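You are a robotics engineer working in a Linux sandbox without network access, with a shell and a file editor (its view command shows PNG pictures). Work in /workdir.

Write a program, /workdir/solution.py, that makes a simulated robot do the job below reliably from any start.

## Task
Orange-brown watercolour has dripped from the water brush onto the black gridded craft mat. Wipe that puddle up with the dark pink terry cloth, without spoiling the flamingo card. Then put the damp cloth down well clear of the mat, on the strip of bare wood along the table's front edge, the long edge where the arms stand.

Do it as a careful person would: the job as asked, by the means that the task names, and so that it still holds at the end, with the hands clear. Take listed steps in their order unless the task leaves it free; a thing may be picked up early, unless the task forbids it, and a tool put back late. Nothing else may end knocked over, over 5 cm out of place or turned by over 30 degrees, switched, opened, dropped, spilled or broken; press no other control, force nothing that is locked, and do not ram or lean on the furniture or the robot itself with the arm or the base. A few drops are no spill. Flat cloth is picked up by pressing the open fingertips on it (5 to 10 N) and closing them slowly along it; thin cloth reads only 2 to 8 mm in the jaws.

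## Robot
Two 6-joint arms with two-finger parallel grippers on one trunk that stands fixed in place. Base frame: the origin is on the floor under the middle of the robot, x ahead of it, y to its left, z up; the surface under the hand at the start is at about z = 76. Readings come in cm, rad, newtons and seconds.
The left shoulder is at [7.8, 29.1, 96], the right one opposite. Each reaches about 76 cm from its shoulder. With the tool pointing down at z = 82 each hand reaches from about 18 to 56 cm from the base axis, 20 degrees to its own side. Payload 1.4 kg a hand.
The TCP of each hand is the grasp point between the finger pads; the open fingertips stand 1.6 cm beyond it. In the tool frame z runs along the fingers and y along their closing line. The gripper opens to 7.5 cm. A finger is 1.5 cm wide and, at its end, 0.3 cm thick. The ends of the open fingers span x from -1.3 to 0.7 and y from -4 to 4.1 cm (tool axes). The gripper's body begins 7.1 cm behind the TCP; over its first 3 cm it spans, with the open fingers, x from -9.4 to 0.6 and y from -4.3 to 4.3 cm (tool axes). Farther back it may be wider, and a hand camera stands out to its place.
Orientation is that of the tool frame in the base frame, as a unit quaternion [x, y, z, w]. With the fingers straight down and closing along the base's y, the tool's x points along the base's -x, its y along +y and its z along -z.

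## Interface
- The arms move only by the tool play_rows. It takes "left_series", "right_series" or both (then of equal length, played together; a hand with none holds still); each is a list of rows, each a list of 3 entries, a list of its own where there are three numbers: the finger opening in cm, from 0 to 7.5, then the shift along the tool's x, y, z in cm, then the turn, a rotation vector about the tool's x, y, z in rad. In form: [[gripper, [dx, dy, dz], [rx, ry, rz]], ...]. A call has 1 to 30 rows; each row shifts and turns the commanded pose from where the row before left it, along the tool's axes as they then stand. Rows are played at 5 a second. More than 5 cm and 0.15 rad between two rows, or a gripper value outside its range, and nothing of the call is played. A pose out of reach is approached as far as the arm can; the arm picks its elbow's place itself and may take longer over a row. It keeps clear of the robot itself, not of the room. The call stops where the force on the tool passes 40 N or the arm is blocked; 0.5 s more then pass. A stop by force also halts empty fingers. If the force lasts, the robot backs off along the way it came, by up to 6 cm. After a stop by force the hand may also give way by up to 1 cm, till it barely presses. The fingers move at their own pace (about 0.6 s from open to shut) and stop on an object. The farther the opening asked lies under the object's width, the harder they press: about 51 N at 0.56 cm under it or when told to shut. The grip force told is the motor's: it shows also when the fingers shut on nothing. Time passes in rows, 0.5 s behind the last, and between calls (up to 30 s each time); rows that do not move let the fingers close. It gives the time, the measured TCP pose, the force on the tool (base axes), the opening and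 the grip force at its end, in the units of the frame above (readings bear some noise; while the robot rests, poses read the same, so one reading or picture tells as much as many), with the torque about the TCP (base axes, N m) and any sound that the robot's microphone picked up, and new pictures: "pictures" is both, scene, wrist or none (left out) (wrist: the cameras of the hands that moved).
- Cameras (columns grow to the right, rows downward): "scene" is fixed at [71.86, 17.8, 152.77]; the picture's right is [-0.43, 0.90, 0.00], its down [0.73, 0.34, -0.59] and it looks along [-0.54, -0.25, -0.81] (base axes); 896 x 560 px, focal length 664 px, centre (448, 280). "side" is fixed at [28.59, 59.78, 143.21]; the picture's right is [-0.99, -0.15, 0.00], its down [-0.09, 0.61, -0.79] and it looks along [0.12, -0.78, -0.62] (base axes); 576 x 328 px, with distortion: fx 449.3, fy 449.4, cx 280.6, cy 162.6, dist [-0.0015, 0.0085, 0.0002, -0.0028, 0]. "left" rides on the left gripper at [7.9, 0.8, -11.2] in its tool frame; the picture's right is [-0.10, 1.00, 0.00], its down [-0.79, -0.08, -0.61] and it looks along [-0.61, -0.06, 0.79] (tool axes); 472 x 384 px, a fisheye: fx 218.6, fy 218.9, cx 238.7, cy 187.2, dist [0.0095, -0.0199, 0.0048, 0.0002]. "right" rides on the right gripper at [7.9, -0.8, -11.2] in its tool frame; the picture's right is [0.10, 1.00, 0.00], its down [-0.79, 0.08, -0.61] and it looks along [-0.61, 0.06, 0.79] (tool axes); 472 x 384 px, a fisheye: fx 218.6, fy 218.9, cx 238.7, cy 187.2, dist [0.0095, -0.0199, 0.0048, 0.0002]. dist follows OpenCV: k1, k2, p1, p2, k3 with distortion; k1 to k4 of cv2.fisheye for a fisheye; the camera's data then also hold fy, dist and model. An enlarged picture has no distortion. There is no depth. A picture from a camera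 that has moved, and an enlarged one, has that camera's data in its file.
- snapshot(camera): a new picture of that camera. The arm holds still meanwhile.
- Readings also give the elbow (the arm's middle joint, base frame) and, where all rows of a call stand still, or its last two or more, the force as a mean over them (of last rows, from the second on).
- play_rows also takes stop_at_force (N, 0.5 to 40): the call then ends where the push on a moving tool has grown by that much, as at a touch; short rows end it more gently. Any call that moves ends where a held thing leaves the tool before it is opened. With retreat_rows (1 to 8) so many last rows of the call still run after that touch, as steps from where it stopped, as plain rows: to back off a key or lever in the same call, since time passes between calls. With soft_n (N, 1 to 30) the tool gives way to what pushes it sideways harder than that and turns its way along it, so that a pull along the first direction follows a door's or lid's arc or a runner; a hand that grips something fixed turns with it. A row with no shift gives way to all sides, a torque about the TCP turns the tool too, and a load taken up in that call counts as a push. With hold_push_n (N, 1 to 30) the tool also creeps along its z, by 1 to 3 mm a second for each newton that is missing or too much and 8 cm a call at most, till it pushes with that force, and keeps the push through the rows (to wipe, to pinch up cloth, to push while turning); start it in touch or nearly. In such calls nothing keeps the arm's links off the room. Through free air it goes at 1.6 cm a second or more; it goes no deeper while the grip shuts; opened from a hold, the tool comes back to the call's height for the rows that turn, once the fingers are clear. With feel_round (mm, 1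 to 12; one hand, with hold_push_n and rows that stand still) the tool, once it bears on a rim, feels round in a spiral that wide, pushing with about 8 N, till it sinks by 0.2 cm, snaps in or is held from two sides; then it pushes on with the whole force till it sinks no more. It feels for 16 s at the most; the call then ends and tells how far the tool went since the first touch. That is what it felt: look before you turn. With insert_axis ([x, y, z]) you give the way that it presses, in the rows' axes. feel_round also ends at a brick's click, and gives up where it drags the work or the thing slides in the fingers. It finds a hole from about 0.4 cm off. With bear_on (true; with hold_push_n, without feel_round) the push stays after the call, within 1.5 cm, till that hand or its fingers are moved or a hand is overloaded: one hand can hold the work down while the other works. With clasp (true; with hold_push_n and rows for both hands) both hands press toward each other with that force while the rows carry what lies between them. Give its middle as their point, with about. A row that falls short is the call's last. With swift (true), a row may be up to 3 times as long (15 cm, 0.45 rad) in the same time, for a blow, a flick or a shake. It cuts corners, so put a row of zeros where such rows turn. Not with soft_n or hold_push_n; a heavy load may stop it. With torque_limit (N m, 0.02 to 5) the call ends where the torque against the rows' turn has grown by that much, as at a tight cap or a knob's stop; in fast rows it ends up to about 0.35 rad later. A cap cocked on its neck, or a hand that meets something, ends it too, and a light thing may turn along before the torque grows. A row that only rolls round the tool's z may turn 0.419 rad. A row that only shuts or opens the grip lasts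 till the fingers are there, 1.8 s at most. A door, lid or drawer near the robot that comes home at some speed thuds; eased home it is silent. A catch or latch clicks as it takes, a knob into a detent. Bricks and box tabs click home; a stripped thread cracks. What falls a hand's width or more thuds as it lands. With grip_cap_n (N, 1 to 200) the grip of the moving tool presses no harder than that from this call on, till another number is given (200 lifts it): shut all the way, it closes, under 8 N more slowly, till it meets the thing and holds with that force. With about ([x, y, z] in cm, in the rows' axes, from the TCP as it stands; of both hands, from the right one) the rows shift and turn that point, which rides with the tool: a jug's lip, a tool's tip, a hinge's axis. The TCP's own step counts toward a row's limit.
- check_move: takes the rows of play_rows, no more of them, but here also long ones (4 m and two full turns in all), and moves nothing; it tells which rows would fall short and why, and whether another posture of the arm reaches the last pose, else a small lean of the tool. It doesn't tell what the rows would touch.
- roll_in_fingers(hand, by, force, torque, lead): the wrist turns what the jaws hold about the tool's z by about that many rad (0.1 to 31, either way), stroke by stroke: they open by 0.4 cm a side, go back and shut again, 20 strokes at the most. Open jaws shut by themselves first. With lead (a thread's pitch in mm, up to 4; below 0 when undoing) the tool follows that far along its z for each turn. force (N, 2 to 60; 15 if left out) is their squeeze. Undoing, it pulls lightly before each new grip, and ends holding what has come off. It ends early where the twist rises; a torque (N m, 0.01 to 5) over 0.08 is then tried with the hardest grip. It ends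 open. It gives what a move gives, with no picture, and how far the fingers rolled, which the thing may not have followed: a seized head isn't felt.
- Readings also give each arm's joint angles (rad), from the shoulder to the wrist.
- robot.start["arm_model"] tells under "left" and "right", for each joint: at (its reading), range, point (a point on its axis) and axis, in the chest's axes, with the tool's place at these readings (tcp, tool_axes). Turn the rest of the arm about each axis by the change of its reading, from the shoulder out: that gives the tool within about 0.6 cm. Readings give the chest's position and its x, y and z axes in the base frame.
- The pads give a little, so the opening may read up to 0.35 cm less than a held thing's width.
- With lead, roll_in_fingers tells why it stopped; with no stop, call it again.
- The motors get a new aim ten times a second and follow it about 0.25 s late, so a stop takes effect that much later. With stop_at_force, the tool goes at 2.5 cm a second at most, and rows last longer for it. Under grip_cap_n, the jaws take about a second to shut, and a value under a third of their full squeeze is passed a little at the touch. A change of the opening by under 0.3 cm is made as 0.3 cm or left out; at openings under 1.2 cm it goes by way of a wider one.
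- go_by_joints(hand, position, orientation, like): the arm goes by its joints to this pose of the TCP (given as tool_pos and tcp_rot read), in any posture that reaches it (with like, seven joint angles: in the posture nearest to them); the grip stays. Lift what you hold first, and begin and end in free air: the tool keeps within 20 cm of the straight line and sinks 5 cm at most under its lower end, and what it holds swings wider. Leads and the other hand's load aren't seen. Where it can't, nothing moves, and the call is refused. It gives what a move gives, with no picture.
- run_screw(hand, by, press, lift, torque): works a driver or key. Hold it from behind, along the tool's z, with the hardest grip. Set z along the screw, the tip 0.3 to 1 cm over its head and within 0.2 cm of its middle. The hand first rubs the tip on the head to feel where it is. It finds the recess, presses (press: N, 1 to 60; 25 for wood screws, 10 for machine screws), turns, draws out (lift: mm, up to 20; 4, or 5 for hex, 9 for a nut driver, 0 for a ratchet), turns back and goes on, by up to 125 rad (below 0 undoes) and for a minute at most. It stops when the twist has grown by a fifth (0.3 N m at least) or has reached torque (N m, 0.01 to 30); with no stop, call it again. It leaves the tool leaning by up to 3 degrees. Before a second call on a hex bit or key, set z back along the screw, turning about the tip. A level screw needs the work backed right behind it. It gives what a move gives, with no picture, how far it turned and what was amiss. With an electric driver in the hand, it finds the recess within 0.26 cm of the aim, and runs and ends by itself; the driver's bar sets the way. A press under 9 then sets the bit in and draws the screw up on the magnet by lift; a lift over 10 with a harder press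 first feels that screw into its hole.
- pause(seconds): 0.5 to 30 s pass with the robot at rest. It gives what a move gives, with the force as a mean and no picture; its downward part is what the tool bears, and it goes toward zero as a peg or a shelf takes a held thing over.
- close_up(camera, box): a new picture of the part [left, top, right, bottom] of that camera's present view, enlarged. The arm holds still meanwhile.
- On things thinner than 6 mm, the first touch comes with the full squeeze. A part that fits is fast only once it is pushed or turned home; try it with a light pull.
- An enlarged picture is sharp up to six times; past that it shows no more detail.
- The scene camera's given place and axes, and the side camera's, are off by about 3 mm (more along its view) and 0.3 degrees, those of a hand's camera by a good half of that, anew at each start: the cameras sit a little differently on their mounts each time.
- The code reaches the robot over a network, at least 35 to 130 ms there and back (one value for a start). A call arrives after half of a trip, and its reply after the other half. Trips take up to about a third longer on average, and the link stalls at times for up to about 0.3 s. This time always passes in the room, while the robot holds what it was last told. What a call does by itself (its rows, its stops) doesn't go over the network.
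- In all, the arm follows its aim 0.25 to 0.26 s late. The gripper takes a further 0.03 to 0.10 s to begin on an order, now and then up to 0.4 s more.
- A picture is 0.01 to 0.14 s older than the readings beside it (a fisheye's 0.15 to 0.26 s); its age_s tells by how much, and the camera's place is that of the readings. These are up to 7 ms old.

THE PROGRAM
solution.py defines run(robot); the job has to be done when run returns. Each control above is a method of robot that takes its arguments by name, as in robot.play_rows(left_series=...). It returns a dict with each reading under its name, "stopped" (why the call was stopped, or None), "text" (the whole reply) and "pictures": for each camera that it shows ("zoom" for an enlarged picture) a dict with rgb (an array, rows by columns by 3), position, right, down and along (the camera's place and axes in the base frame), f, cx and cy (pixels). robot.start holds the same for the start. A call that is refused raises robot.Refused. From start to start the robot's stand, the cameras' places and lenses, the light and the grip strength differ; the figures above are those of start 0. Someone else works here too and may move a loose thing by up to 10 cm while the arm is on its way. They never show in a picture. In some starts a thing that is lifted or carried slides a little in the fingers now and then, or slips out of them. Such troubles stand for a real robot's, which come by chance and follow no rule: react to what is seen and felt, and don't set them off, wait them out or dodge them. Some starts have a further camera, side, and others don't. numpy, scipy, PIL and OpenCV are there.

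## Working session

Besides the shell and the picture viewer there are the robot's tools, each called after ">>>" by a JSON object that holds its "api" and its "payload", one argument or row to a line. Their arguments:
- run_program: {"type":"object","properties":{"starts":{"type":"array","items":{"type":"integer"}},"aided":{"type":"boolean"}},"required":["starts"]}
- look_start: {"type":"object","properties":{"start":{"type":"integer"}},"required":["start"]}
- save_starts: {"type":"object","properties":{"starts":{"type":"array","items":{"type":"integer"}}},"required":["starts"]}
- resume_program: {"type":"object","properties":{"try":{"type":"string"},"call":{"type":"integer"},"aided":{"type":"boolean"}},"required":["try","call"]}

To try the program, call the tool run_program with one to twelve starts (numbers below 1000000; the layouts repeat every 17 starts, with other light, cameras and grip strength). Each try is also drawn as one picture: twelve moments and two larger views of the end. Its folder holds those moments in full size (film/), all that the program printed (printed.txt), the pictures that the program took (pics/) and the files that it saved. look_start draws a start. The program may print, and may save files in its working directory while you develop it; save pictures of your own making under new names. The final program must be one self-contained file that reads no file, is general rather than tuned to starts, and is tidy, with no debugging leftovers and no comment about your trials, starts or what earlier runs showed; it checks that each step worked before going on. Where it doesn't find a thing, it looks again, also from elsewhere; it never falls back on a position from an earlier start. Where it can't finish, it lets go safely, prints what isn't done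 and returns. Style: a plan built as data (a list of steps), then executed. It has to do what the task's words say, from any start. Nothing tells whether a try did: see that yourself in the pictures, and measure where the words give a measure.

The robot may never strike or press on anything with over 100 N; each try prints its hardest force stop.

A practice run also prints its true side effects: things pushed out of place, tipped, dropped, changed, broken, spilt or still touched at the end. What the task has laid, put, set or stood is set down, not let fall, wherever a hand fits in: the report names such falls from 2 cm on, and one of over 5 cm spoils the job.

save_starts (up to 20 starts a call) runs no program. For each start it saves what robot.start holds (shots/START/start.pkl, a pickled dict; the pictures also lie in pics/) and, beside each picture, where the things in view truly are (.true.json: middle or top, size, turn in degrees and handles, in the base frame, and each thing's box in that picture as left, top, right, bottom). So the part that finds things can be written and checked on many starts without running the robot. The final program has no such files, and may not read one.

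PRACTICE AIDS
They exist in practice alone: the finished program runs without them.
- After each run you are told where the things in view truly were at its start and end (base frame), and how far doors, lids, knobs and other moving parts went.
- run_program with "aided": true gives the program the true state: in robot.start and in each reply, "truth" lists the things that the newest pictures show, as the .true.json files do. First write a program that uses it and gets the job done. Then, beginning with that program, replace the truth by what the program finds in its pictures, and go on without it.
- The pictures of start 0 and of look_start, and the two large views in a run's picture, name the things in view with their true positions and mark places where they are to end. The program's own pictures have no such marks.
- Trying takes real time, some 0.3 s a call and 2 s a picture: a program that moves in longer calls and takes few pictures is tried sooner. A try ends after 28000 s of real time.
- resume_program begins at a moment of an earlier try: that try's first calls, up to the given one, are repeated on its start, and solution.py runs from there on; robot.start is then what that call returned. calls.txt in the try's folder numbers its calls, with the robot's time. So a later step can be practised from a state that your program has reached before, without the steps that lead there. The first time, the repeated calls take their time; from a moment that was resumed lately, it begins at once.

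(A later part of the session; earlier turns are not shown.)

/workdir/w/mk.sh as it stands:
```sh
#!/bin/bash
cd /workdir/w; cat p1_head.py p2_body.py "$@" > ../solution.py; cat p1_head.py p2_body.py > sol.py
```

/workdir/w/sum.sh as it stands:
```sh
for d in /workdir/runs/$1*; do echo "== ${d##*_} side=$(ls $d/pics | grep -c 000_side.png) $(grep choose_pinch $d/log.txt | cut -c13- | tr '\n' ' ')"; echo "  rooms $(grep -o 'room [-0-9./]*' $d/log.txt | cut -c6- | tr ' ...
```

>>> {"api": "run_program", "payload": {
  "starts": [10,13],
  "aided": true
}}

```text
start 10: the program ran to its end; ended at 87 s after 102 calls; force stops 0; side effects: none; picture: runs/016_start10/film.png
truly, at the start (base frame, cm): terry cloth middle [54.4, -6.8, 77.2], its own corners [[55.6, 2.7, 76.8], [52.9, -11.9, 76.8], [53.1, -20.2, 77.2], [50.4, 0.9, 78.1]], 52% lying open; table front strip top [22.5, 3.0, 76.0], turned -90.0 degrees; water brush middle [41.4, 8.1, 77.2], turned 147.0 degrees; brush head middle [47.0, 12.2, 77.2], turned 151.0 degrees; blank white card middle [41.7, -16.6, 76.5], its own corners [[37.5, -22.2, 76.5], [45.7, -22.3, 76.5], [45.9, -11.0, 76.5], [37.7, -10.9, 76.5]], 100% lying open; flamingo card middle [51.9, 10.2, 76.5], its own corners [[45.7, 13.5, 76.5], [46.8, 5.4, 76.5], [58.0, 6.9, 76.5], [56.9, 15.0, 76.5]], 100% lying open; melon brush pen middle [49.9, 18.6, 77.0], turned -103.0 degrees; harbour brush pen middle [48.9, 23.0, 77.0], turned -105.0 degrees; rosehip brush pen middle [50.9, 19.7, 77.0], turned 74.0 degrees; foxglove brush pen middle [51.3, 21.0, 77.0], turned -95.0 degrees; sponge middle [43.0, -32.5, 77.6]; lagoon brush pen middle [50.6, 23.8, 77.0], turned 72.0 degrees; glass craft mat middle [55.0, 2.9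, 76.2], turned -90.0 degrees; ink mixing dish middle [55.5, -28.5, 77.3], turned -90.0 degrees; blue card middle [43.5, 38.5, 76.0], its own corners [[37.6, 42.2, 76.0], [38.1, 34.0, 76.0], [49.4, 34.8, 76.0], [48.9, 43.0, 76.0]], 100% lying open
truly, at the end (base frame, cm): terry cloth middle [23.5, 3.4, 78.1], its own corners [[23.6, 7.3, 76.3], [22.1, 1.4, 76.3], [23.7, -5.4, 76.3], [20.1, 7.7, 77.8]], 28% lying open; table front strip top [22.5, 3.0, 76.0], turned -90.0 degrees; pen cap middle [43.6, 24.6, 77.1], turned -105.0 degrees; sponge middle [43.0, -32.5, 77.6]; blank white card middle [41.7, -16.6, 76.5], its own corners [[37.5, -22.2, 76.5], [45.7, -22.3, 76.5], [45.9, -11.0, 76.5], [37.7, -10.9, 76.5]], 100% lying open; blue card middle [43.5, 38.5, 76.0], its own corners [[37.6, 42.2, 76.0], [38.1, 34.0, 76.0], [49.4, 34.8, 76.0], [48.9, 43.0, 76.0]], 100% lying open; water brush middle [41.4, 8.1, 77.2], turned 147.0 degrees; harbour brush pen middle [48.9, 23.0, 77.0], turned -105.0 degrees; brush head middle [47.0, 12.2, 77.2], turned 151.0 degrees; lagoon brush pen middle [50.6, 23.8, 77.0], turned 72.0 degrees; melon brush pen middle [49.9, 18.6, 77.0], turned -103.0 degrees; rosehip brush pen middle [50.9, 19.7, 77.0], turned 74.0 degrees; foxglove brush pen middle [51.3, 21.0, 77.0], turned -95.0 degrees; gift box lid middle [43.5, 53.0, 78.8], turned -94.0 degrees; ink mixing dish middle [55.5, -28.5, 77.3], turned -90.0 degrees
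Done.

start 13: the program ran to its end; ended at 90 s after 102 calls; force stops 0; side effects: none; picture: runs/016_start13/film.png
truly, at the start (base frame, cm): terry cloth middle [59.4, -1.8, 77.2], its own corners [[60.6, 7.7, 76.8], [57.9, -6.9, 76.8], [58.1, -15.2, 77.2], [55.5, 5.9, 78.1]], 52% lying open; table front strip top [27.5, 8.0, 76.0], turned -90.0 degrees; blank white card middle [46.7, -11.6, 76.5], its own corners [[42.5, -17.2, 76.5], [50.7, -17.3, 76.5], [50.9, -6.0, 76.5], [42.7, -5.9, 76.5]], 100% lying open; water brush middle [46.4, 13.1, 77.2], turned 147.0 degrees; pen cap middle [49.6, 25.0, 77.1], turned -103.0 degrees; brush head middle [52.0, 17.2, 77.2], turned 151.0 degrees; sponge middle [48.0, -27.5, 77.6]; pen cap middle [50.6, 26.1, 77.1], turned 74.0 degrees; pen cap middle [48.6, 29.6, 77.1], turned -105.0 degrees; pen cap middle [51.0, 27.5, 77.1], turned -95.0 degrees; melon brush pen middle [54.9, 23.6, 77.0], turned -103.0 degrees; harbour brush pen middle [53.9, 28.0, 77.0], turned -105.0 degrees; flamingo card middle [56.9, 15.2, 76.5], its own corners [[50.7, 18.5, 76.5], [51.8, 10.3, 76.5], [63.0, 11.9, 76.5], [61.9, 20.0, 76.5]], 100% lying open; rosehip brush pen middle [56.0, 24.7, 77.0], turned 74.0 degrees; foxglove brush pen middle [56.3, 26.0, 77.0], turned -95.0 degrees; lagoon brush pen middle [55.6, 28.7, 77.0], turned 72.0 degrees
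truly, at the end (base frame, cm): terry cloth middle [27.2, 6.4, 78.1], its own corners [[23.1, 12.2, 76.3], [24.3, 2.7, 76.3], [23.5, -1.6, 76.3], [24.7, 8.4, 76.9]], 26% lying open; table front strip top [27.5, 8.0, 76.0], turned -90.0 degrees; sponge middle [48.0, -27.5, 77.6]; pen cap middle [48.6, 29.6, 77.1], turned -105.0 degrees; pen cap middle [49.6, 25.0, 77.1], turned -103.0 degrees; water brush middle [46.4, 13.1, 77.2], turned 147.0 degrees; pen cap middle [50.6, 26.1, 77.1], turned 74.0 degrees; pen cap middle [51.0, 27.5, 77.1], turned -95.0 degrees; blank white card middle [46.7, -11.6, 76.5], its own corners [[42.5, -17.2, 76.5], [50.7, -17.3, 76.5], [50.9, -6.0, 76.5], [42.7, -5.9, 76.5]], 100% lying open; brush head middle [52.0, 17.2, 77.2], turned 151.0 degrees; harbour brush pen middle [53.9, 28.0, 77.0], turned -105.0 degrees; blue card middle [48.5, 43.5, 76.0], its own corners [[42.6, 47.2, 76.0], [43.1, 39.0, 76.0], [54.4, 39.8, 76.0], [53.9, 48.0, 76.0]], 100% lying open; melon brush pen middle [54.9, 23.6, 77.0], turned -103.0 degrees; lagoon brush pen middle [55.6, 28.7, 77.0], turned 72.0 degrees; rosehip brush pen middle [56.0, 24.7, 77.0], turned 74.0 degrees; foxglove brush pen middle [56.3, 26.0, 77.0], turned -95.0 degrees
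truly, parts that move: heat tool switch slides from 0 (shut) to 8 (open) mm: 0 at the start, 0 to 0 on the way, 0 at the end
Done.
```

```bash
cd /workdir/w; ./mk.sh; bash sum.sh 016 | grep -v "n=10" | sed 's/np.float64//g;s/array//g' | cut -c1-250; grep -h "lookout\|choose_spot\|out of reach" ../runs/016*/log.txt | cut -c1-200
```

```text
== start10 side=1  ['right', ([55. , -7.5]), 85, 24, (-0.41651540727279723)] 
  rooms 0.8/3.8/3.8 0.8/4.0/3.9 1.6/6.3/2.8 1.3/3.1/2.9 1.5/6.5/3.1 1.2/3.3/3.1 1.6/6.5/3.0 1.0/3.8/3.9 
  stain max 0.004 [0.0, 0.0, 0.0, 0.0, 0.0] seen 185.4375
  24.9 r n=23 push=5 pos=[56.14, -6.77, 78.42] F=[-1.3, -1.4, 7.4] op=0.88 gf=56.8  
== start13 side=1  ['right', ([59., -2.]), 65, 36, (9.506917817213655)] 
  rooms 3.0/4.0/4.5 1.8/3.2/4.8 1.3/4.2/4.3 1.6/3.8/4.5 1.1/4.0/4.5 1.5/4.2/4.5 1.3/4.0/4.0 1.6/4.0/4.8 
  stain max 0.017 [2.9, 0.0, 0.0, 0.0, 0.0] seen 193.875
  26.2 r n=23 push=5 pos=[60.87, -1.25, 79.09] F=[2.8, 1.2, 8.3] op=0.82 gf=41.9  
lookout 1 1790.0625 35.375 279.75
lookout 2 1754.875 35.5625 276.9375
lookout 1 1790.0625 35.1875 279.75
choose_spot [array([23.5,  2. ]), np.float64(90.0), 16]
choose_spot [array([23.5,  2. ]), np.float64(90.0), 16]
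lookout 1 1790.0625 0.0 162.75
lookout 2 1754.875 0.0 164.25
lookout 1 1732.5 36.75 270.9375
lookout 2 1732.5 36.4375 270.6875
lookout 1 1732.5 36.75 270.6875
choose_spot [array([25.5,  6. ]), np.float64(90.0), 16]
choose_spot [array([25.5,  6. ]), np.float64(90.0), 16]
lookout 1 1732.5 0.0 136.8125
lookout 2 1732.5 0.0 136.4375
```

```bash
cd /workdir && wc -l solution.py && cat solution.py | sed -n 1,420p
```

```text
885 solution.py
"""Wipe the watercolour off the craft mat with the terry cloth, then lay the cloth on the bare wood.

Lengths are in cm and angles in degrees, in the robot's base frame.
"""
from collections import namedtuple

import cv2
import numpy as np
from scipy import ndimage
from scipy.optimize import least_squares
from scipy.spatial.transform import Rotation

# The table.
TABLE_Z = 76.0
MAT_Z = 76.5
CLOTH_Z = 77.3

# The robot.
SIDES = {"right": -1, "left": 1}
ARM_FOOT = (6.0, 30.0, 96.0)            # the left arm's upright axis, at shoulder height
SHOULDER_OFFSET = 2.0
WRIST_IN_TOOL = (-4.3, 0.0, -16.7)
CAMERA_IN_TOOL = (7.9, 0.0, -11.2)
WRIST_LINK = 7.4
WRIST_GIVE = 0.2                        # outward slide of pressed fingertips per cm that they lie beyond the wrist
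TILT_GROWTH = 1.8                       # the pressed jaws' tilt grows by this factor while they close
RISING_LAG = 0.7                        # a hand that has moved up rests this far under its aim
MAX_STRETCH = 50.4                      # shoulder to wrist, with the elbow still a little bent
PLINTH_FRONT = 15.7                     # the arms' plinth overhangs the table up to this x
HAND_ROOM = 7.5                         # from the TCP to the plinth
HANDS_APART = 20.0                      # from the working hand to the waiting one, seen from above
OPEN = 7.5
UP = np.array([0.0, 0.0, 1.0])

# The work. Heights are the TCP's; a lookout is the left hand's place, heading and lean, mirrored for the right.
LOOKOUTS = [((26, 26, 110), -30, 32), ((34, 30, 108), -20, 35), ((24, 36, 106), 0, 15)]
TOUCH_Z = MAT_Z + 2.0
HOVER_Z = MAT_Z + 6.5
CARRY_Z = MAT_Z + 15.0
PINCH_PUSH, WIPE_PUSH, SET_DOWN_PUSH = 5, 3, 2
RELEASE_OPENING = 4.5
PAD_HALF_LENGTH, PAD_HALF_WIDTH = 10.0, 5.5
STROKE, SWEEP = 6.5, 2.5                # how far the strokes go along the lane and across it, to either side
STROKE_LAG = 2.0                        # how far the pad may be behind or ahead of its aim in a stroke
BERTH = 2.0                             # the room that the pad should leave to any thing
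THIN_BERTH, CARD_BERTH = 1.5, 2.0       # more for thin things, which roll at a touch, and for the printed card
LANDING_CAUTION = 1.5                   # and more again for these while the pad's outline is still unknown
SOAK_SECONDS = 1.6
STAIN_WARMTH, STAIN_AREA = 0.02, 0.75   # the faintest and smallest trace that is wiped again
SPOT_FROM_MAT = 16.5                    # of the cloth's middle
CLEAR_OF_MAT = 4.0                      # of its nearest edge
MOST_SLIPS = 4

# The map: a grid on the table, with x down its rows and y along its columns.
CELL = 0.25
GRID = np.stack(np.meshgrid(np.arange(PLINTH_FRONT + 3.3, 88, CELL), np.arange(-50, 50, CELL),
                            indexing="ij"), axis=-1)


class CannotFinish(Exception):
    """The job can't be carried on."""


class ClothLost(Exception):
    """The cloth is not in the hand, though a step still needs it there."""


# ---------------------------------------------------------------- geometry

def direction(heading):
    return np.array([np.cos(np.radians(heading)), np.sin(np.radians(heading))])


def axis_gap(a, b):
    """The smaller turn from one undirected line to another."""
    return (b - a + 90) % 180 - 90


def level_turn(angle):
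    return Rotation.from_rotvec(angle * UP, degrees=True)


def at_height(xy, z):
    xy = np.asarray(xy, float)[..., :2]
    return np.concatenate([xy, np.full(xy.shape[:-1] + (1,), z)], axis=-1)


def tool_rotation(heading, lean):
    """Fingers down, their tips swung toward the heading by lean, closing level across the heading."""
    return Rotation.from_euler("ZY", [heading, 180 - lean], degrees=True)


def arm_foot(hand):
    return np.array(ARM_FOOT) * [1, SIDES[hand], 1]


def arm_points(hand, position, rotation):
    """Shoulder, upper wrist, lower wrist and the arm's outward direction, for one or many TCP places."""
    lower = position + rotation.apply(WRIST_IN_TOOL)
    outward = (lower - arm_foot(hand)) * [1, 1, 0]
    outward /= np.linalg.norm(outward, axis=-1, keepdims=True)
    fingers = rotation.apply(UP)
    link = outward * (outward @ fingers)[..., None] + UP * fingers[2]
    upper = lower - WRIST_LINK * link / np.linalg.norm(link, axis=-1, keepdims=True)
    return arm_foot(hand) + SHOULDER_OFFSET * outward, upper, lower, outward


def in_reach(hand, positions, rotation):
    """Whether the hand gets there with no stretched elbow or wrung wrist, clear of the plinth and the other hand."""
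    shoulder, upper, _, outward = arm_points(hand, positions, rotation)
    ahead = np.cross(rotation.apply([0, 1, 0]), UP)
    waiting = np.array([(x, -SIDES[hand] * y) for (x, y, _), _, _ in LOOKOUTS])
    return ((np.linalg.norm(upper - shoulder, axis=-1) <= MAX_STRETCH) & (outward @ ahead > -0.1)
            & (np.linalg.norm(positions[..., None, :2] - waiting, axis=-1).min(axis=-1) > HANDS_APART)
            & (positions[..., 0] > PLINTH_FRONT + HAND_ROOM - 0.5)
            & (positions[..., 0] + rotation.apply(CAMERA_IN_TOOL)[0] > PLINTH_FRONT + 4))


def nearest_in_reach(hand, position, rotation):
    """This place, drawn in toward the arm by as much as the elbow needs to stay bent."""
    for _ in range(20):
        shoulder, upper, _, outward = arm_points(hand, position, rotation)
        if np.linalg.norm(upper - shoulder) > MAX_STRETCH:
            position = position - 0.5 * outward
    return position


def least_lean(hand, positions, heading):
    """The least lean with which the hand reaches all these places, or None."""
    return next((lean for lean in range(16, 41, 2)
                 if in_reach(hand, np.array(positions), tool_rotation(heading, lean)).all()), None)


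def arm_balls(hand, position, rotation, opening, elbow):
    """Balls (x, y, z, radius) that together cover the arm."""
    def on_tool(*point):
        return position + rotation.apply(point)

    shoulder, upper, lower, outward = arm_points(hand, position, rotation)
    rods = [(shoulder - 10 * UP, shoulder, 5, 5), (shoulder, elbow, 5, 6), (elbow + 4 * UP, upper + 3 * UP, 7, 6),
            (upper, lower + 4 * outward, 5.5, 5), (lower, on_tool(-4.3, 0, -11), 4, 4),
            (on_tool(-3, 0, -15), on_tool(9, 0, -12.5), 1.5, 2.5)]
    for x in (-1.0, -4.5, -8.0):
        rods.append((on_tool(x, -5, -8), on_tool(x, 5, -8), 2.2, 2.2))
        for side in (-1, 1):
            rods.append((on_tool(-0.3, side * opening / 2, 1), on_tool(x, side * (opening / 2 + 1), -5.5), 1.3, 2.2))
    return np.vstack([np.linspace([*a, ra], [*b, rb], 10) for a, b, ra, rb in rods])


# ---------------------------------------------------------------- masks on the map

def disc(radius):
    size = 2 * round(radius / CELL) + 1
    return cv2.getStructuringElement(cv2.MORPH_ELLIPSE, (size, size))


def grow(mask, radius):
    return cv2.dilate(mask.astype(np.uint8), disc(radius)) > 0


def shrink(mask, radius):
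    return cv2.erode(mask.astype(np.uint8), disc(radius)) > 0


def despeckle(mask, radius):
    return grow(shrink(mask, radius), radius)


def area(mask):
    return mask.sum() * CELL ** 2


def largest_patch(mask):
    labels, count = ndimage.label(mask)
    return labels == 1 + np.argmax(np.bincount(labels.ravel())[1:]) if count else mask


def patches_over(mask, least_area):
    labels, _ = ndimage.label(mask)
    return mask & (np.bincount(labels.ravel())[labels] * CELL ** 2 >= least_area)


def distance_to(mask):
    return cv2.distanceTransform((~mask).astype(np.uint8), cv2.DIST_L2, 5) * CELL


def clearance(mask):
    """The distance to a mask, below zero inside it."""
    return np.minimum(distance_to(mask), 100) - distance_to(~mask)


def value_at(field, points):
    cells = (np.asarray(points) - GRID[0, 0]) / CELL
    return ndimage.map_coordinates(field, np.moveaxis(cells, -1, 0), order=1, mode="nearest")


def outline(mask):
    return GRID[mask & ~shrink(mask, CELL)][::2]


def long_axis(mask):
    """The middle of a patch and the heading of its length."""
    points = GRID[mask]
    x, y = np.linalg.eigh(np.cov(points.T))[1][:, 1]
    return points.mean(axis=0), np.degrees(np.arctan2(y, x))


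def best_span(values, scores):
    """The interval of values whose scores have the largest sum."""
    start = values.min()
    total = np.r_[0, np.cumsum(np.bincount(np.round((values - start) / CELL).astype(int), scores))]
    end = np.argmax(total - np.minimum.accumulate(total))
    return start + CELL * (np.array([np.argmin(total[:end + 1]), end]) - 0.5)


def best_rectangle(score):
    """The mask of the rectangle, at any heading, over which the score has the largest sum."""
    def fit(heading, stride):
        scores = score[::stride, ::stride]
        sides = [GRID[::stride, ::stride] @ direction(heading + turn) for turn in (0, 90)]
        bands = [np.ones(scores.shape, bool), abs(sides[1] - np.median(sides[1][scores > 0])) < 15]
        for i in (0, 1, 0, 1):
            low, high = best_span(sides[i][bands[1 - i]], scores[bands[1 - i]])
            bands[i] = (sides[i] >= low - 0.1) & (sides[i] <= max(high, low + 1))
        return bands[0] & bands[1]

    if not (score[::3, ::3] > 0).any():
        return score > 0
    return fit(max(range(-45, 45), key=lambda heading: score[::3, ::3][fit(heading, 3)].sum()), 1)


# ---------------------------------------------------------------- colours

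WOOD_RGB = np.array([200.0, 166.0, 120.0])      # every picture is balanced so that the table has this colour


def tints(rgb):
    """Brightness, warmth (red over blue) and redness (red over green)."""
    red, green, blue = np.moveaxis(rgb, -1, 0)
    total = red + green + blue + 15
    return total / 3, (red - blue) / total, (red - green) / total


def is_cloth(rgb):
    _, warmth, redness = tints(rgb)
    return (redness > 0.25) & (redness > warmth - 0.03)


def is_wood(rgb):
    brightness, warmth, redness = tints(rgb)
    return (brightness > 50) & (warmth > 0.08) & (warmth < 0.3) & (redness > 0.01) & (redness < 0.7 * warmth)


def is_mat(rgb):
    brightness, warmth, redness = tints(rgb)
    grey = (brightness > 5) & (brightness < 130) & (warmth < 0.09) & (abs(redness) < 0.15)
    return grey & (brightness < np.median(brightness[grey]) + 28) if grey.any() else grey


def is_paint(rgb):
    _, warmth, redness = tints(rgb)
    return (warmth > 0.15) & (redness > 0.2 * warmth) & (redness < 0.75 * warmth)


# ---------------------------------------------------------------- pictures

def project(picture, points):
    """The columns and rows at which these points show, and their distances from the camera."""
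    offset = points - picture["position"]
    x, y, z = (offset @ picture[axis] for axis in ("right", "down", "along"))
    k = picture.get("dist")
    if picture.get("model") == "fisheye":
        radius = np.hypot(x, y) + 1e-9
        angle = np.arctan2(radius, z)
        scale = angle * np.polyval([*k[::-1], 1], np.minimum(angle, 1.5) ** 2) / radius
        a, b = x * scale, y * scale
    else:
        a, b = np.clip([x, y] / np.maximum(z, 1e-3), -3, 3)
        if k is not None:
            r2 = a * a + b * b
            scale = 1 + r2 * (k[0] + r2 * (k[1] + r2 * k[4]))
            a, b = (a * scale + 2 * k[2] * a * b + k[3] * (r2 + 2 * a * a),
                    b * scale + 2 * k[3] * a * b + k[2] * (r2 + 2 * b * b))
    return (picture["f"] * a + picture["cx"], picture.get("fy", picture["f"]) * b + picture["cy"],
            np.linalg.norm(offset, axis=-1))


def free_pixels(picture, balls):
    """1 where the picture shows the room, 0 where it shows the robot or the lens's dark rim."""
    free = np.ones(picture["rgb"].shape[:2], np.uint8)
    if picture.get("model") == "fisheye":
        rows, columns = np.indices(free.shape)
        free[np.hypot(columns - picture["cx"], rows - picture["cy"]) > picture["f"]] = 0
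    for column, row, distance, radius in zip(*project(picture, balls[:, :3]), balls[:, 3]):
        if distance > radius + 3:
            cv2.circle(free, (int(column), int(row)), int(1.1 * picture["f"] * radius / distance) + 3, 0, -1)
    return free


def from_above(picture, image, z):
    """An image in this picture's pixels, redrawn on the map as if all that it shows lay at height z."""
    columns, rows, _ = project(picture, at_height(GRID, z))
    return cv2.remap(image, columns.astype(np.float32), rows.astype(np.float32), cv2.INTER_LINEAR)


def corrected(picture, change):
    """The picture with its camera turned (degrees about x, y, z) and shifted by these six numbers."""
    turn = Rotation.from_rotvec(change[:3], degrees=True)
    axes = {axis: turn.apply(picture[axis]) for axis in ("right", "down", "along")}
    return {**picture, **axes, "position": picture["position"] + change[3:]}


class View:
    """One picture laid onto the map: colours at the mat's height, the cloth, and the cells seen."""

    def __init__(self, picture, balls):
        self.picture = picture
        self.free = free_pixels(picture, balls)
        self.image = cv2.GaussianBlur(picture["rgb"].astype(np.float32), (0, 0), 0.7)
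        self.redraw(np.zeros(6), np.ones(3))
        wood = self.rgb[self.seen & is_wood(self.rgb)]
        if len(wood) > 500:
            self.redraw(self.change, WOOD_RGB / np.median(wood, axis=0))

    def redraw(self, change, gain):
        """Draw the map with this correction of the camera's place and of its colours."""
        self.change, self.gain = change, gain
        picture, image = corrected(self.picture, change), (self.image * gain).astype(np.float32)
        self.rgb = from_above(picture, image, MAT_Z)
        self.seen = shrink(from_above(picture, self.free, MAT_Z), 0.75)
        self.cloth = is_cloth(from_above(picture, image, CLOTH_Z))

    def align(self, rgb, seen):
        """Correct a hand camera's place, which is read some degrees off, so that it agrees with a map."""
        shared = shrink(self.seen & seen, 2.5)[::4, ::4]
        if shared.sum() < 600:
            return
        points = at_height(GRID[::4, ::4][shared], MAT_Z)

        def mismatch(change, warmth, wanted):
            columns, rows, _ = project(corrected(self.picture, change), points)
            found = ndimage.map_coordinates(warmth, [rows, columns], order=1, mode="nearest")
            return np.r_[found - wanted, 0.005 * change[:3], 0.03 * change[3:]]

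        change = np.zeros(6)
        for blur in (5, 1.5):
            warmth, wanted = (cv2.GaussianBlur(tints(colours)[1].astype(float), (0, 0), blur)
                              for colours in (self.image * self.gain, rgb))
            change = least_squares(mismatch, change, args=(warmth, wanted[::4, ::4][shared]),
                                   loss="soft_l1", f_scale=0.03, max_nfev=15, ftol=1e-4).x
        self.redraw(change, self.gain * rgb[::4, ::4][shared].mean(axis=0) / self.rgb[::4, ::4][shared].mean(axis=0))

    def find_things(self, mat):
        """The things on the mat and the wood, the cloth aside, the print on them, and where both can be told."""
        plain = cv2.medianBlur(self.rgb, 5)
        known = shrink(self.seen, 0.5) & ~grow(despeckle(is_cloth(plain), 0.75), 1.0)
        bare = is_mat(plain * (known & mat)[..., None]) | (is_wood(plain) & ~shrink(mat, 2.0))
        mat_edge = grow(mat, 1.0) & ~shrink(mat, 0.5)
        things = known & ~bare & ~mat_edge
        green = self.rgb[..., 1]
        inked = green < 0.94 * cv2.morphologyEx(green, cv2.MORPH_CLOSE, disc(1.0))
        return things, shrink(things, 1.25) & inked, known


class Survey:
    """Several views joined into one map; each cell comes from the first view that sees it."""

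    def __init__(self, views, earlier=None):
        self.views = views
        self.rgb = np.zeros(GRID.shape[:2] + (3,), np.float32)
        self.seen = np.zeros(GRID.shape[:2], bool)
        pink = np.zeros_like(self.seen)
        for camera, view in views.items():
            if camera in SIDES:
                old = earlier and earlier.views.get(camera)
                if old and np.linalg.norm(view.picture["position"] - old.picture["position"]) < 0.3:
                    view.redraw(old.change, old.gain)
                else:
                    view.align(self.rgb, self.seen)
            fresh = view.seen & ~self.seen
            self.rgb[fresh] = view.rgb[fresh]
            pink |= view.cloth & fresh
            self.seen |= fresh
        self.cloth = ndimage.binary_fill_holes(largest_patch(despeckle(shrink(grow(pink, 0.5), 0.5), 0.5)))
        self.plain = cv2.medianBlur(self.rgb, 5)

    def cloth_moved_since(self, earlier):
        """Whether any camera shows the cloth elsewhere than it did."""
        for camera, view in self.views.items():
            old = earlier.views[camera]
            changed = (view.cloth ^ old.cloth) & view.seen & old.seen & grow(earlier.cloth, 10.0)
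            if area(despeckle(changed, 0.5)) > 15:
                return True
        return False

    def find_mat(self):
        """The rectangle that holds the most black and the least wood."""
        score = (is_mat(self.plain) - 1.5 * is_wood(self.plain)) * self.seen
        return best_rectangle(score)

    def find_puddle(self, mat):
        """The paint on the mat, with the glints on it."""
        inside = shrink(mat, 0.75) & self.seen & ~grow(is_cloth(self.plain), 0.5)
        paint = largest_patch(despeckle(is_paint(self.plain) & inside, 0.75))
        return largest_patch(grow(paint, 2.0) & inside & ~is_mat(self.plain))

    def find_things(self, mat):
        """The things and the print that two cameras agree on, as glare shows in one only, and the ground known."""
        things, printed, known = np.sum([view.find_things(mat) for view in self.views.values()], axis=0) >= 2
        known = shrink(grow(known | (self.seen & is_wood(self.plain)), 1.0), 1.0)
        return patches_over(despeckle(things, 0.25), 3.0), patches_over(printed, 0.5), known

    def find_pad(self, fingers):
        """Where the held cloth lies: under the fingers, and where some camera shows pink and none shows bare."""
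        pink = np.any([view.cloth for view in self.views.values()], axis=0)
        bare = np.any([view.seen & ~grow(view.cloth, 0.25) for view in self.views.values()], axis=0)
        distance = np.linalg.norm(GRID - fingers, axis=-1)
        return patches_over(despeckle(pink & ~bare & (distance < 25), 0.5), 4.0) | (distance < 2.5)

    def find_stain(self, ground):
```

```bash
cd /workdir && sed -n 420,890p solution.py
```

```text
    def find_stain(self, ground):
        """How much warmer in colour each cell of this bare ground is than most of it, and the cells seen."""
        ground = ground & shrink(self.seen, 0.75) & ~grow(is_cloth(self.plain), 1.5)
        warmth = cv2.GaussianBlur(tints(self.plain)[1], (0, 0), 1)
        return (warmth - np.percentile(warmth[ground], 40) if ground.any() else warmth) * ground, ground


# ---------------------------------------------------------------- the robot

class Arm:
    """One arm, with the pose and the finger opening that it was last told."""

    def __init__(self, rig, hand):
        self.rig, self.hand = rig, hand
        self.grip = min(self.opening, OPEN)
        self.trust_readings()

    @property
    def position(self):
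        return np.array(self.rig.reading[self.hand + "_tool_pos"], float)

    @property
    def rotation(self):
        return Rotation.from_quat(self.rig.reading[self.hand + "_tcp_rot"])

    @property
    def opening(self):
        return self.rig.reading[self.hand + "_opening"]

    @property
    def holding(self):
        return self.grip == 0 and self.opening > 0.15

    def trust_readings(self):
        self.aim, self.aim_rotation = self.position, self.rotation

    def balls(self):
        elbow = np.array(self.rig.reading[self.hand + "_elbow"], float)
        return arm_balls(self.hand, self.position, self.rotation, self.opening, elbow)

    def rows(self, to=None, rotation=None, grip=None, speed=14.0, seconds=0.2):
        """Rows that go straight to this pose and opening; they become the arm's aim."""
        to = self.aim if to is None else np.array(to, float)
        rotation = self.aim_rotation if rotation is None else rotation
        grip = self.grip if grip is None else grip
        shift, turn = to - self.aim, (self.aim_rotation.inv() * rotation).as_rotvec()
        count = int(np.ceil(5 * max(seconds, np.linalg.norm(shift) / speed, np.linalg.norm(turn) / 0.6)))
        rows = [[float(self.grip + (grip - self.grip) * ((i + 1) / count)),
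                 (self.aim_rotation * Rotation.from_rotvec(turn * i / count)).inv().apply(shift / count).tolist(),
                 (turn / count).tolist()] for i in range(count)]
        rows[-1][0] = float(grip)
        self.aim, self.aim_rotation, self.grip = to, rotation, grip
        return rows

    def play(self, rows, push=None):
        """Play rows, pressing straight down with a push in newtons if one is given; False if cut short."""
        options = {}
        if push:
            options = {"hold_push_n": push, "insert_axis": self.aim_rotation.inv().apply(-UP).tolist()}
        held = self.holding and rows[0][0] == 0
        ran = self.rig.play({self.hand: rows}, **options)
        if not ran:
            self.trust_readings()
        if held and not self.holding:
            raise ClothLost
        return ran

    def move(self, to, rotation=None, speed=14.0):
        """Go through free air, and see that the hand gets there."""
        rotation = self.aim_rotation if rotation is None else rotation
        for _ in range(2):
            if self.play(self.rows(to, rotation, speed=speed)) and np.linalg.norm(self.position - to) < 3.0:
                return
            self.trust_readings()
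        raise CannotFinish(f"the {self.hand} hand does not get to {np.round(to)}")

    def pinch(self):
        """Press the open fingertips on, level them, as the wrist gives under the push, and close them slowly."""
        _, wrist, _, outward = arm_points(self.hand, self.aim, self.aim_rotation)
        give = WRIST_GIVE * ((self.aim - wrist) @ outward) * outward
        self.play(self.rows(self.aim - give / 2, seconds=2.0), push=PINCH_PUSH)
        closing = self.rotation.apply([0, 1, 0])
        level = Rotation.from_rotvec(TILT_GROWTH * closing[2] * np.cross(UP, closing)) * self.aim_rotation
        self.play(self.rows(rotation=level, seconds=0.8) + self.rows(self.aim - give / 2, grip=0, seconds=3.0)
                  + self.rows(seconds=0.8), push=PINCH_PUSH)

    def release(self):
        """Ease off the table and open part of the way, so that the fingers don't spread the cloth."""
        self.play(self.rows(self.aim + UP, grip=RELEASE_OPENING, seconds=1.2) + self.rows(seconds=0.4))

    def rise(self):
        """Come straight off the table. Pressing has sunk the aim by an unknown depth, so it is read anew."""
        for _ in range(3):
            above = nearest_in_reach(self.hand, at_height(self.position, HOVER_Z + 1), self.aim_rotation)
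            height = self.aim[2]
            self.play(self.rows(at_height(above, height + 4), speed=7) + self.rows(at_height(above, height + 8)))
            self.trust_readings()
            if self.position[2] > MAT_Z + 4:
                break
        self.aim = self.aim + RISING_LAG * UP


class Rig:
    """The two arms and the cameras."""

    def __init__(self, robot):
        self.robot, self.reading = robot, robot.start
        self.arms = {hand: Arm(self, hand) for hand in SIDES}
        self.cameras = [name for name in ("scene", "side", *SIDES) if name in robot.start["pictures"]]

    def play(self, rows, **options):
        """Play rows of one hand or both; False if they were cut short."""
        for first in range(0, max(map(len, rows.values())), 30):
            series = {hand + "_series": part[first:first + 30] for hand, part in rows.items()}
            self.reading = self.robot.play_rows(**series, **options)
            if self.reading["stopped"]:
                return False
        return True

    def go_to_lookout(self, lookout):
        """Raise the empty hands out of the fixed cameras' way, with their own cameras on the table."""
        for arm in self.arms.values():
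            if arm.position[2] < HOVER_Z and not arm.holding:
                arm.rise()
        (x, y, z), heading, lean = lookout
        goals = {hand: (np.array([x, side * y, z]), tool_rotation(side * heading, lean))
                 for hand, side in SIDES.items() if not self.arms[hand].holding}
        rows = {hand: self.arms[hand].rows(*goal, grip=OPEN, speed=20) for hand, goal in goals.items()
                if np.linalg.norm(self.arms[hand].position - goal[0]) > 2.5}
        if rows:
            count = max(map(len, rows.values()))
            still = [OPEN, [0, 0, 0], [0, 0, 0]]
            self.play({hand: part + [still] * (count - len(part)) for hand, part in rows.items()})
            for hand in rows:
                self.arms[hand].trust_readings()

    def balls(self):
        return np.vstack([arm.balls() for arm in self.arms.values()])

    def picture(self, camera):
        return self.robot.snapshot(camera=camera)["pictures"][camera]

    def views(self, without=None):
        return {name: View(self.picture(name), self.balls()) for name in self.cameras if name != without}

    def close_view(self, picture, camera, region):
        """An enlarged view of a region of the map, or None if the picture doesn't hold it."""
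        columns, rows, _ = project(picture, at_height(GRID[region], MAT_Z))
        height, width = picture["rgb"].shape[:2]
        box = np.clip([columns.min(), rows.min(), columns.max(), rows.max()], 0, [width, height] * 2).astype(int)
        if (box[2:] - box[:2]).min() < 20:
            return None
        return View(self.robot.close_up(camera=camera, box=box.tolist())["pictures"]["zoom"], self.balls())


# ---------------------------------------------------------------- choices

Pinch = namedtuple("Pinch", "hand place heading lean skew")
Lane = namedtuple("Lane", "start heading rotation ends")
Spot = namedtuple("Spot", "place heading lean")


def choose_pinch(hands, cloth, things):
    """Where to pinch: in the middle and across the width, which gathers the cloth into a long, narrow pad."""
    middle, axis = long_axis(cloth)
    places = GRID[::2, ::2][cloth[::2, ::2]]
    depth, free = distance_to(~cloth), distance_to(things)
    off_middle = abs((places - middle) @ direction(axis + 90)) + 0.6 * abs((places - middle) @ direction(axis))
    best_cost, best = np.inf, None
    for heading in range(-120, 121, 5):
        tips = [places + side * OPEN / 2 * direction(heading + 90) for side in (-1, 1)]
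        cost = off_middle + 0.15 * off_middle ** 2 + 0.06 * abs(axis_gap(heading, axis))
        cost += sum(3 * np.maximum(0, 1.2 - value_at(depth, tip)) + 4 * (value_at(free, tip) < 1) for tip in tips)
        skew = np.clip(axis_gap(heading, axis) / 2, -15, 15)     # the jaws draw the cloth halfway into line
        for hand in hands:
            for lean in range(12, 45, 4):
                rotation = tool_rotation(heading, lean)
                total = cost + 0.03 * lean + 0.4 * max(0, lean - 36)
                total[~in_reach(hand, at_height(places, HOVER_Z), rotation)] = np.inf
                if total.min() < best_cost:
                    best_cost, best = total.min(), Pinch(hand, places[np.argmin(total)], heading, lean, skew)
    return best


def choose_lane(pinch, paint, mat, room):
    """The line over the paint along which the pad has most room, and the ends of the strokes along it."""
    middle = GRID[paint].mean(axis=0)
    on_mat = distance_to(~mat)
    steps = np.arange(-STROKE, STROKE + 0.1, 0.5)
    best_cost, best = np.inf, None
    for heading in range(-90, 91, 2):
        ahead, left = direction(heading), direction(heading + 90)
        inside = np.r_[0, steps[value_at(on_mat, middle + steps[:, None] * ahead) > 1.0]]
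        back, forth = inside.min(), inside.max()
        spine = middle + np.arange(back - PAD_HALF_LENGTH, forth + PAD_HALF_LENGTH)[:, None] * ahead
        ends = [middle + along * ahead + across * left for across in (0, -SWEEP, SWEEP) for along in (forth, back)]
        lean = least_lean(pinch.hand, [*at_height(ends[:2], HOVER_Z), at_height(middle, CARRY_Z)], heading - pinch.skew)
        if lean is None:
            continue
        rotation = tool_rotation(heading - pinch.skew, lean)
        for offset in np.arange(-4, 4.1, 0.25):
            crowding = np.exp(PAD_HALF_WIDTH - value_at(room, spine + offset * left)).sum()
            cost = crowding + 0.02 * offset ** 2 + 0.01 * lean
            if cost < best_cost:
                best_cost, best = cost, Lane(middle + offset * left, heading, rotation, ends)
    return best


def choose_stroke(arm, pad, room, wanted, heading):
    """The shift and turn nearest to the wanted shift with which the pad, as it lies, keeps or gains its berth."""
    here, ahead, left = arm.position[:2], direction(heading), direction(heading + 90)
    shifts = np.array([share * (wanted @ ahead) * ahead + aside * left
                       for share in np.linspace(0.5, 1, 6) for aside in np.arange(-4, 4.1, 0.25)])
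    detour = 2 * abs((shifts - wanted) @ ahead) + abs((shifts - wanted) @ left)
    room = np.min([value_at(room, GRID + lag * ahead) for lag in (-STROKE_LAG, 0, STROKE_LAG)], axis=0)
    rim = outline(pad)
    room_now = value_at(room, rim).min(initial=BERTH)
    best_cost, best = np.inf, (np.zeros(2), 0)
    for turn in range(-9, 10, 3):
        cost = detour + 0.2 * abs(turn)
        cost[~in_reach(arm.hand, at_height(here + shifts, TOUCH_Z), level_turn(turn) * arm.aim_rotation)] = np.inf
        for share in (0.25, 0.5, 0.75, 1.0):
            turned = here + level_turn(share * turn).apply(at_height(rim - here, 0))[:, :2]
            least_room = value_at(room, turned + share * shifts[:, None]).min(axis=1)
            cost += 3 * np.maximum(0, room_now + share * (BERTH - room_now) - least_room) ** 2
        if cost.min() < best_cost:
            best_cost, best = cost.min(), (shifts[np.argmin(cost)], turn)
    return best


def choose_spot(hand, mat, wood):
    """Where the cloth can lie lengthwise on the bare wood between the arms' plinth and the mat."""
    mat_middle, axis = long_axis(mat)
    heading = -SIDES[hand] * 90 + (axis % 180 - 90)
    from_mat, room = distance_to(mat), distance_to(~wood)
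    places = GRID[::2, ::4].reshape(-1, 2)
    farthest = GRID[mat][:, 0].min() - CLEAR_OF_MAT - PAD_HALF_WIDTH
    places = places[(places[:, 0] > PLINTH_FRONT + HAND_ROOM) & (places[:, 0] < farthest)]
    spine = places[:, None] + np.linspace(-1, 1, 7)[:, None] * (PAD_HALF_LENGTH - 3) * direction(heading)
    cost = (abs(value_at(from_mat, spine).min(axis=1) - SPOT_FROM_MAT) + 0.05 * abs(places[:, 1] - mat_middle[1])
            + 0.8 * np.maximum(0, 9 - value_at(room, spine).min(axis=1)))
    for place in places[np.argsort(cost)[:300]]:
        lean = least_lean(hand, [at_height(place, CARRY_Z), at_height(place, TOUCH_Z)], heading)
        if lean is not None:
            return Spot(place, heading, lean)
    return None


# ---------------------------------------------------------------- the job

class Job:
    """What is known of the table, and the steps of the job with their checks."""

    def __init__(self, robot):
        self.rig = Rig(robot)
        self.arm = self.pinch = self.latest = None
        self.mat = self.wood = self.puddle = self.paint = self.things = self.printed = np.zeros(GRID.shape[:2], bool)

    def look(self, without=None):
        """Survey the table and bring what is known of the things on it up to date."""
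        self.latest = Survey(self.rig.views(without), self.latest)
        if self.mat.any():
            self.note_things()
        return self.latest

    def note_things(self):
        things, printed, known = self.latest.find_things(self.mat)
        self.printed = self.printed | printed
        self.things = (self.things | things) & ~grow(self.puddle | self.paint, 2.0)
        self.wood = (self.wood | known) & ~self.mat & ~self.things

    def room_to_delicate_things(self):
        thin = patches_over(despeckle(self.things & ~despeckle(self.things, 2.0), 0.25), 3.0)
        card = despeckle(ndimage.binary_propagation(self.printed & self.things, mask=self.things), 1.25)
        return np.minimum(clearance(thin) - THIN_BERTH, clearance(card) - CARD_BERTH)

    def room(self, caution=0.0):
        return np.minimum(clearance(self.things), self.room_to_delicate_things() - caution)

    def find_pad(self):
        return Survey(self.rig.views(without=self.arm.hand), self.latest).find_pad(self.arm.position[:2])

    def search(self, found):
        """Survey from one lookout after another until one shows what is sought."""
        for lookout in LOOKOUTS:
            self.rig.go_to_lookout(lookout)
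            if found(self.look()):
                return True
        return False

    def find_cloth(self):
        if not self.search(lambda survey: area(survey.cloth) > 60):
            raise CannotFinish("the cloth is nowhere to be seen")
        return self.latest.cloth

    def find_puddle(self):
        def found(survey):
            mat = survey.find_mat()
            puddle = survey.find_puddle(mat)
            if area(mat) < 600 or area(puddle) < 3:
                return False
            self.mat, self.puddle, self.paint = mat, puddle, puddle
            self.note_things()
            return True

        self.search(found)

    def puddle_is_found(self):
        return self.puddle.any()

    def pick_up(self):
        over_puddle = at_height(GRID[self.puddle].mean(axis=0), CARRY_Z)
        hands = [hand for hand in SIDES if least_lean(hand, [over_puddle], 0) is not None]
        self.pinch = pinch = choose_pinch(hands, self.find_cloth(), self.things)
        if pinch is None:
            raise CannotFinish("no hand reaches both the cloth and the puddle")
        self.arm = arm = self.rig.arms[pinch.hand]
        before = self.latest
        arm.move(at_height(pinch.place, HOVER_Z), tool_rotation(pinch.heading, pinch.lean), speed=18)
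        if self.look(without=arm.hand).cloth_moved_since(before):
            print("The cloth has been moved; looking again.")
            arm.rise()
            return
        arm.play(arm.rows(at_height(pinch.place, TOUCH_Z), speed=6))
        arm.pinch()
        arm.rise()
        if arm.holding:
            self.lift()

    def lift(self):
        arm = self.arm
        arm.move(nearest_in_reach(arm.hand, at_height(arm.aim, CARRY_Z), arm.aim_rotation), speed=8)

    def cloth_is_held(self):
        return self.arm is not None and self.arm.holding

    def wipe(self):
        self.look(without=self.arm.hand)
        lane = choose_lane(self.pinch, self.paint, self.mat, self.room(LANDING_CAUTION))
        if lane is None:
            raise CannotFinish("the puddle is out of reach")
        self.lower_onto(lane)
        for end in [*lane.ends, (lane.start + lane.ends[0]) / 2]:
            if not self.stroke(end, lane.heading):
                break
        self.arm.rise()
        self.lift()
        self.carry_to_wood()

    def lower_onto(self, lane):
        """Cover the paint from above and let it soak in, so that no stroke pushes it along."""
        arm = self.arm
        arm.move(at_height(lane.start, CARRY_Z), lane.rotation)
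        arm.move(at_height(lane.start, HOVER_Z + 1), speed=7)
        shift, turn = choose_stroke(arm, self.find_pad(), self.room_to_delicate_things(), np.zeros(2), lane.heading)
        arm.play(arm.rows(at_height(lane.start + shift, HOVER_Z + 1), level_turn(turn) * lane.rotation, speed=7)
                 + arm.rows(at_height(arm.aim, TOUCH_Z + 0.5), speed=7) + arm.rows(seconds=SOAK_SECONDS))
        arm.play(arm.rows(seconds=1.4), push=WIPE_PUSH)

    def stroke(self, end, heading):
        """Slide the pad toward this end, allowing for the way that the pressed wrist gives to one side."""
        arm, here, left = self.arm, self.arm.position[:2], direction(heading + 90)
        shift, turn = choose_stroke(arm, self.find_pad(), self.room(), end - here, heading)
        drift = ((here - arm.aim[:2]) @ left) * left
        goal = at_height(here + shift - drift, arm.aim[2])
        return arm.play(arm.rows(goal, level_turn(turn) * arm.aim_rotation, speed=6))

    def carry_to_wood(self):
        """Bring the cloth over its place, off the mat before it is turned, so that it passes over no card."""
        arm = self.arm
        spot = choose_spot(arm.hand, self.mat, self.wood)
        if spot is None:
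            raise CannotFinish("no bare wood is in reach")
        off_mat = GRID[self.mat][:, 0].min() - 8
        if arm.aim[0] > off_mat:
            arm.move([off_mat, arm.aim[1], CARRY_Z])
        if np.linalg.norm(arm.aim[:2] - spot.place) > 1.5:
            arm.move(at_height(spot.place, CARRY_Z), tool_rotation(spot.heading, spot.lean))

    def mat_is_clean(self):
        region = grow(self.puddle, 8.0)
        ground = region & shrink(self.mat, 1.25) & ~grow(self.things, 1.5)
        for camera in self.rig.cameras:
            view = None if camera == self.arm.hand else self.rig.close_view(self.rig.picture(camera), camera, region)
            if view is None:
                continue
            stain, seen = Survey({"close-up": view}).find_stain(ground)
            if area(seen & self.puddle) > 0.8 * area(self.puddle):
                left_over = patches_over(stain > STAIN_WARMTH, STAIN_AREA)
                if left_over.any():
                    self.paint = left_over
                return not left_over.any()
        return False

    def put_down(self):
        self.look(without=self.arm.hand)
        self.carry_to_wood()
        self.lay_down_here()

    def lay_down_here(self):
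        arm = self.arm
        arm.play(arm.rows(at_height(arm.aim, TOUCH_Z), speed=7))
        arm.play(arm.rows(seconds=1.0), push=SET_DOWN_PUSH)
        arm.release()
        arm.rise()
        arm.play(arm.rows(at_height(arm.aim, CARRY_Z + 2)))

    def cloth_is_put_away(self):
        cloth = self.find_cloth()
        in_front = GRID[cloth][:, 0].max() < GRID[self.mat][:, 0].min()
        return in_front and distance_to(self.mat)[cloth].min() > CLEAR_OF_MAT

    def let_go(self):
        """Set down whatever is still held and take the hands away."""
        if self.cloth_is_held():
            self.lay_down_here()
        self.rig.go_to_lookout(LOOKOUTS[0])


# ---------------------------------------------------------------- the plan

Step = namedtuple("Step", "name action check tries needs vital")

PICK_UP = Step("pick up the cloth", Job.pick_up, Job.cloth_is_held, tries=7, needs=None, vital=True)
PLAN = [
    Step("find the puddle on the mat", Job.find_puddle, Job.puddle_is_found, tries=2, needs=None, vital=True),
    PICK_UP,
    Step("wipe up the puddle", Job.wipe, Job.mat_is_clean, tries=4, needs=PICK_UP, vital=False),
    Step("put the cloth on the bare wood", Job.put_down, Job.cloth_is_put_away, tries=3, needs=PICK_UP, vital=True),
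]


def carry_out(step, job):
    """Do a step until its check passes, first doing again the step that it needs where that no longer holds."""
    failures = slips = 0
    while failures < step.tries and slips <= MOST_SLIPS:
        if step.needs and not step.needs.check(job) and not carry_out(step.needs, job):
            raise CannotFinish(f"could not {step.needs.name}")
        try:
            step.action(job)
        except ClothLost:
            print("The cloth slipped out of the fingers.")
            slips += 1
            continue
        if step.check(job):
            return True
        failures += 1
    return False


def run(robot):
    job = Job(robot)
    undone = list(PLAN)
    try:
        for step in PLAN:
            if carry_out(step, job):
                undone.remove(step)
            elif step.vital:
                break
    except (CannotFinish, robot.Refused) as trouble:
        print("Stopped:", trouble)
    try:
        job.let_go()
    except (CannotFinish, ClothLost, robot.Refused) as trouble:
        print("The hands could not be taken clear:", trouble)
    print("Not done: " + "; ".join(step.name for step in undone) if undone else "Done.")
```

```bash
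cd /workdir && awk 'length>120{print FILENAME": "FNR": "length}' solution.py; python3 -m pyflakes solution.py 2>&1 | head; python3 - <<'E'
import re,ast
src=open('solution.py').read()
t=ast.parse(src)
names=set()
for n in ast.walk(t):
    if isinstance(n,(ast.FunctionDef,ast.ClassDef)): names.add(n.name)
for n in t.body:
    if isinstance(n,ast.Assign):
        for x in ast.walk(n.targets[0]):
            if isinstance(x,ast.Name): names.add(x.id)
for n in sorted(names):
    c=len(re.findall(r'\b'+n+r'\b',src))
    if c<2: print('unused',n)
attrs=set(re.findall(r'self\.(\w+)',src))
for a in sorted(attrs):
    if len(re.findall(r'\b'+a+r'\b',src))<2: print('attr once',a)
E
cat w/mk.sh
```

```text
python3.13: No module named pyflakes
unused TABLE_Z
unused run
#!/bin/bash
cd /workdir/w; cat p1_head.py p2_body.py "$@" > ../solution.py; cat p1_head.py p2_body.py > sol.py
```

```bash
cd /workdir/w && grep -n "TABLE_Z" *.py | head; sed -i '/^TABLE_Z = 76.0$/d' p1_head.py && sed -i 's/\.min(initial=BERTH)/.min()/' p1_head.py p2_body.py && ./mk.sh && cd .. && python3 -c "import solution; print('ok')" && grep -n "TABLE_Z\|initial=" solution.py; md5sum solution.py; sed -n 10,18p solution.py
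```

```text
p1_head.py:14:TABLE_Z = 76.0
p1_v1.py:14:TABLE_Z = 76.0
p1_v2.py:14:TABLE_Z = 76.0
p1_v3.py:14:TABLE_Z = 76.0
sol.py:14:TABLE_Z = 76.0
ok
955c740f3157b8cdc1baf97544a42357  solution.py
from scipy.optimize import least_squares
from scipy.spatial.transform import Rotation

# The table.
MAT_Z = 76.5
CLOTH_Z = 77.3

# The robot.
SIDES = {"right": -1, "left": 1}
```

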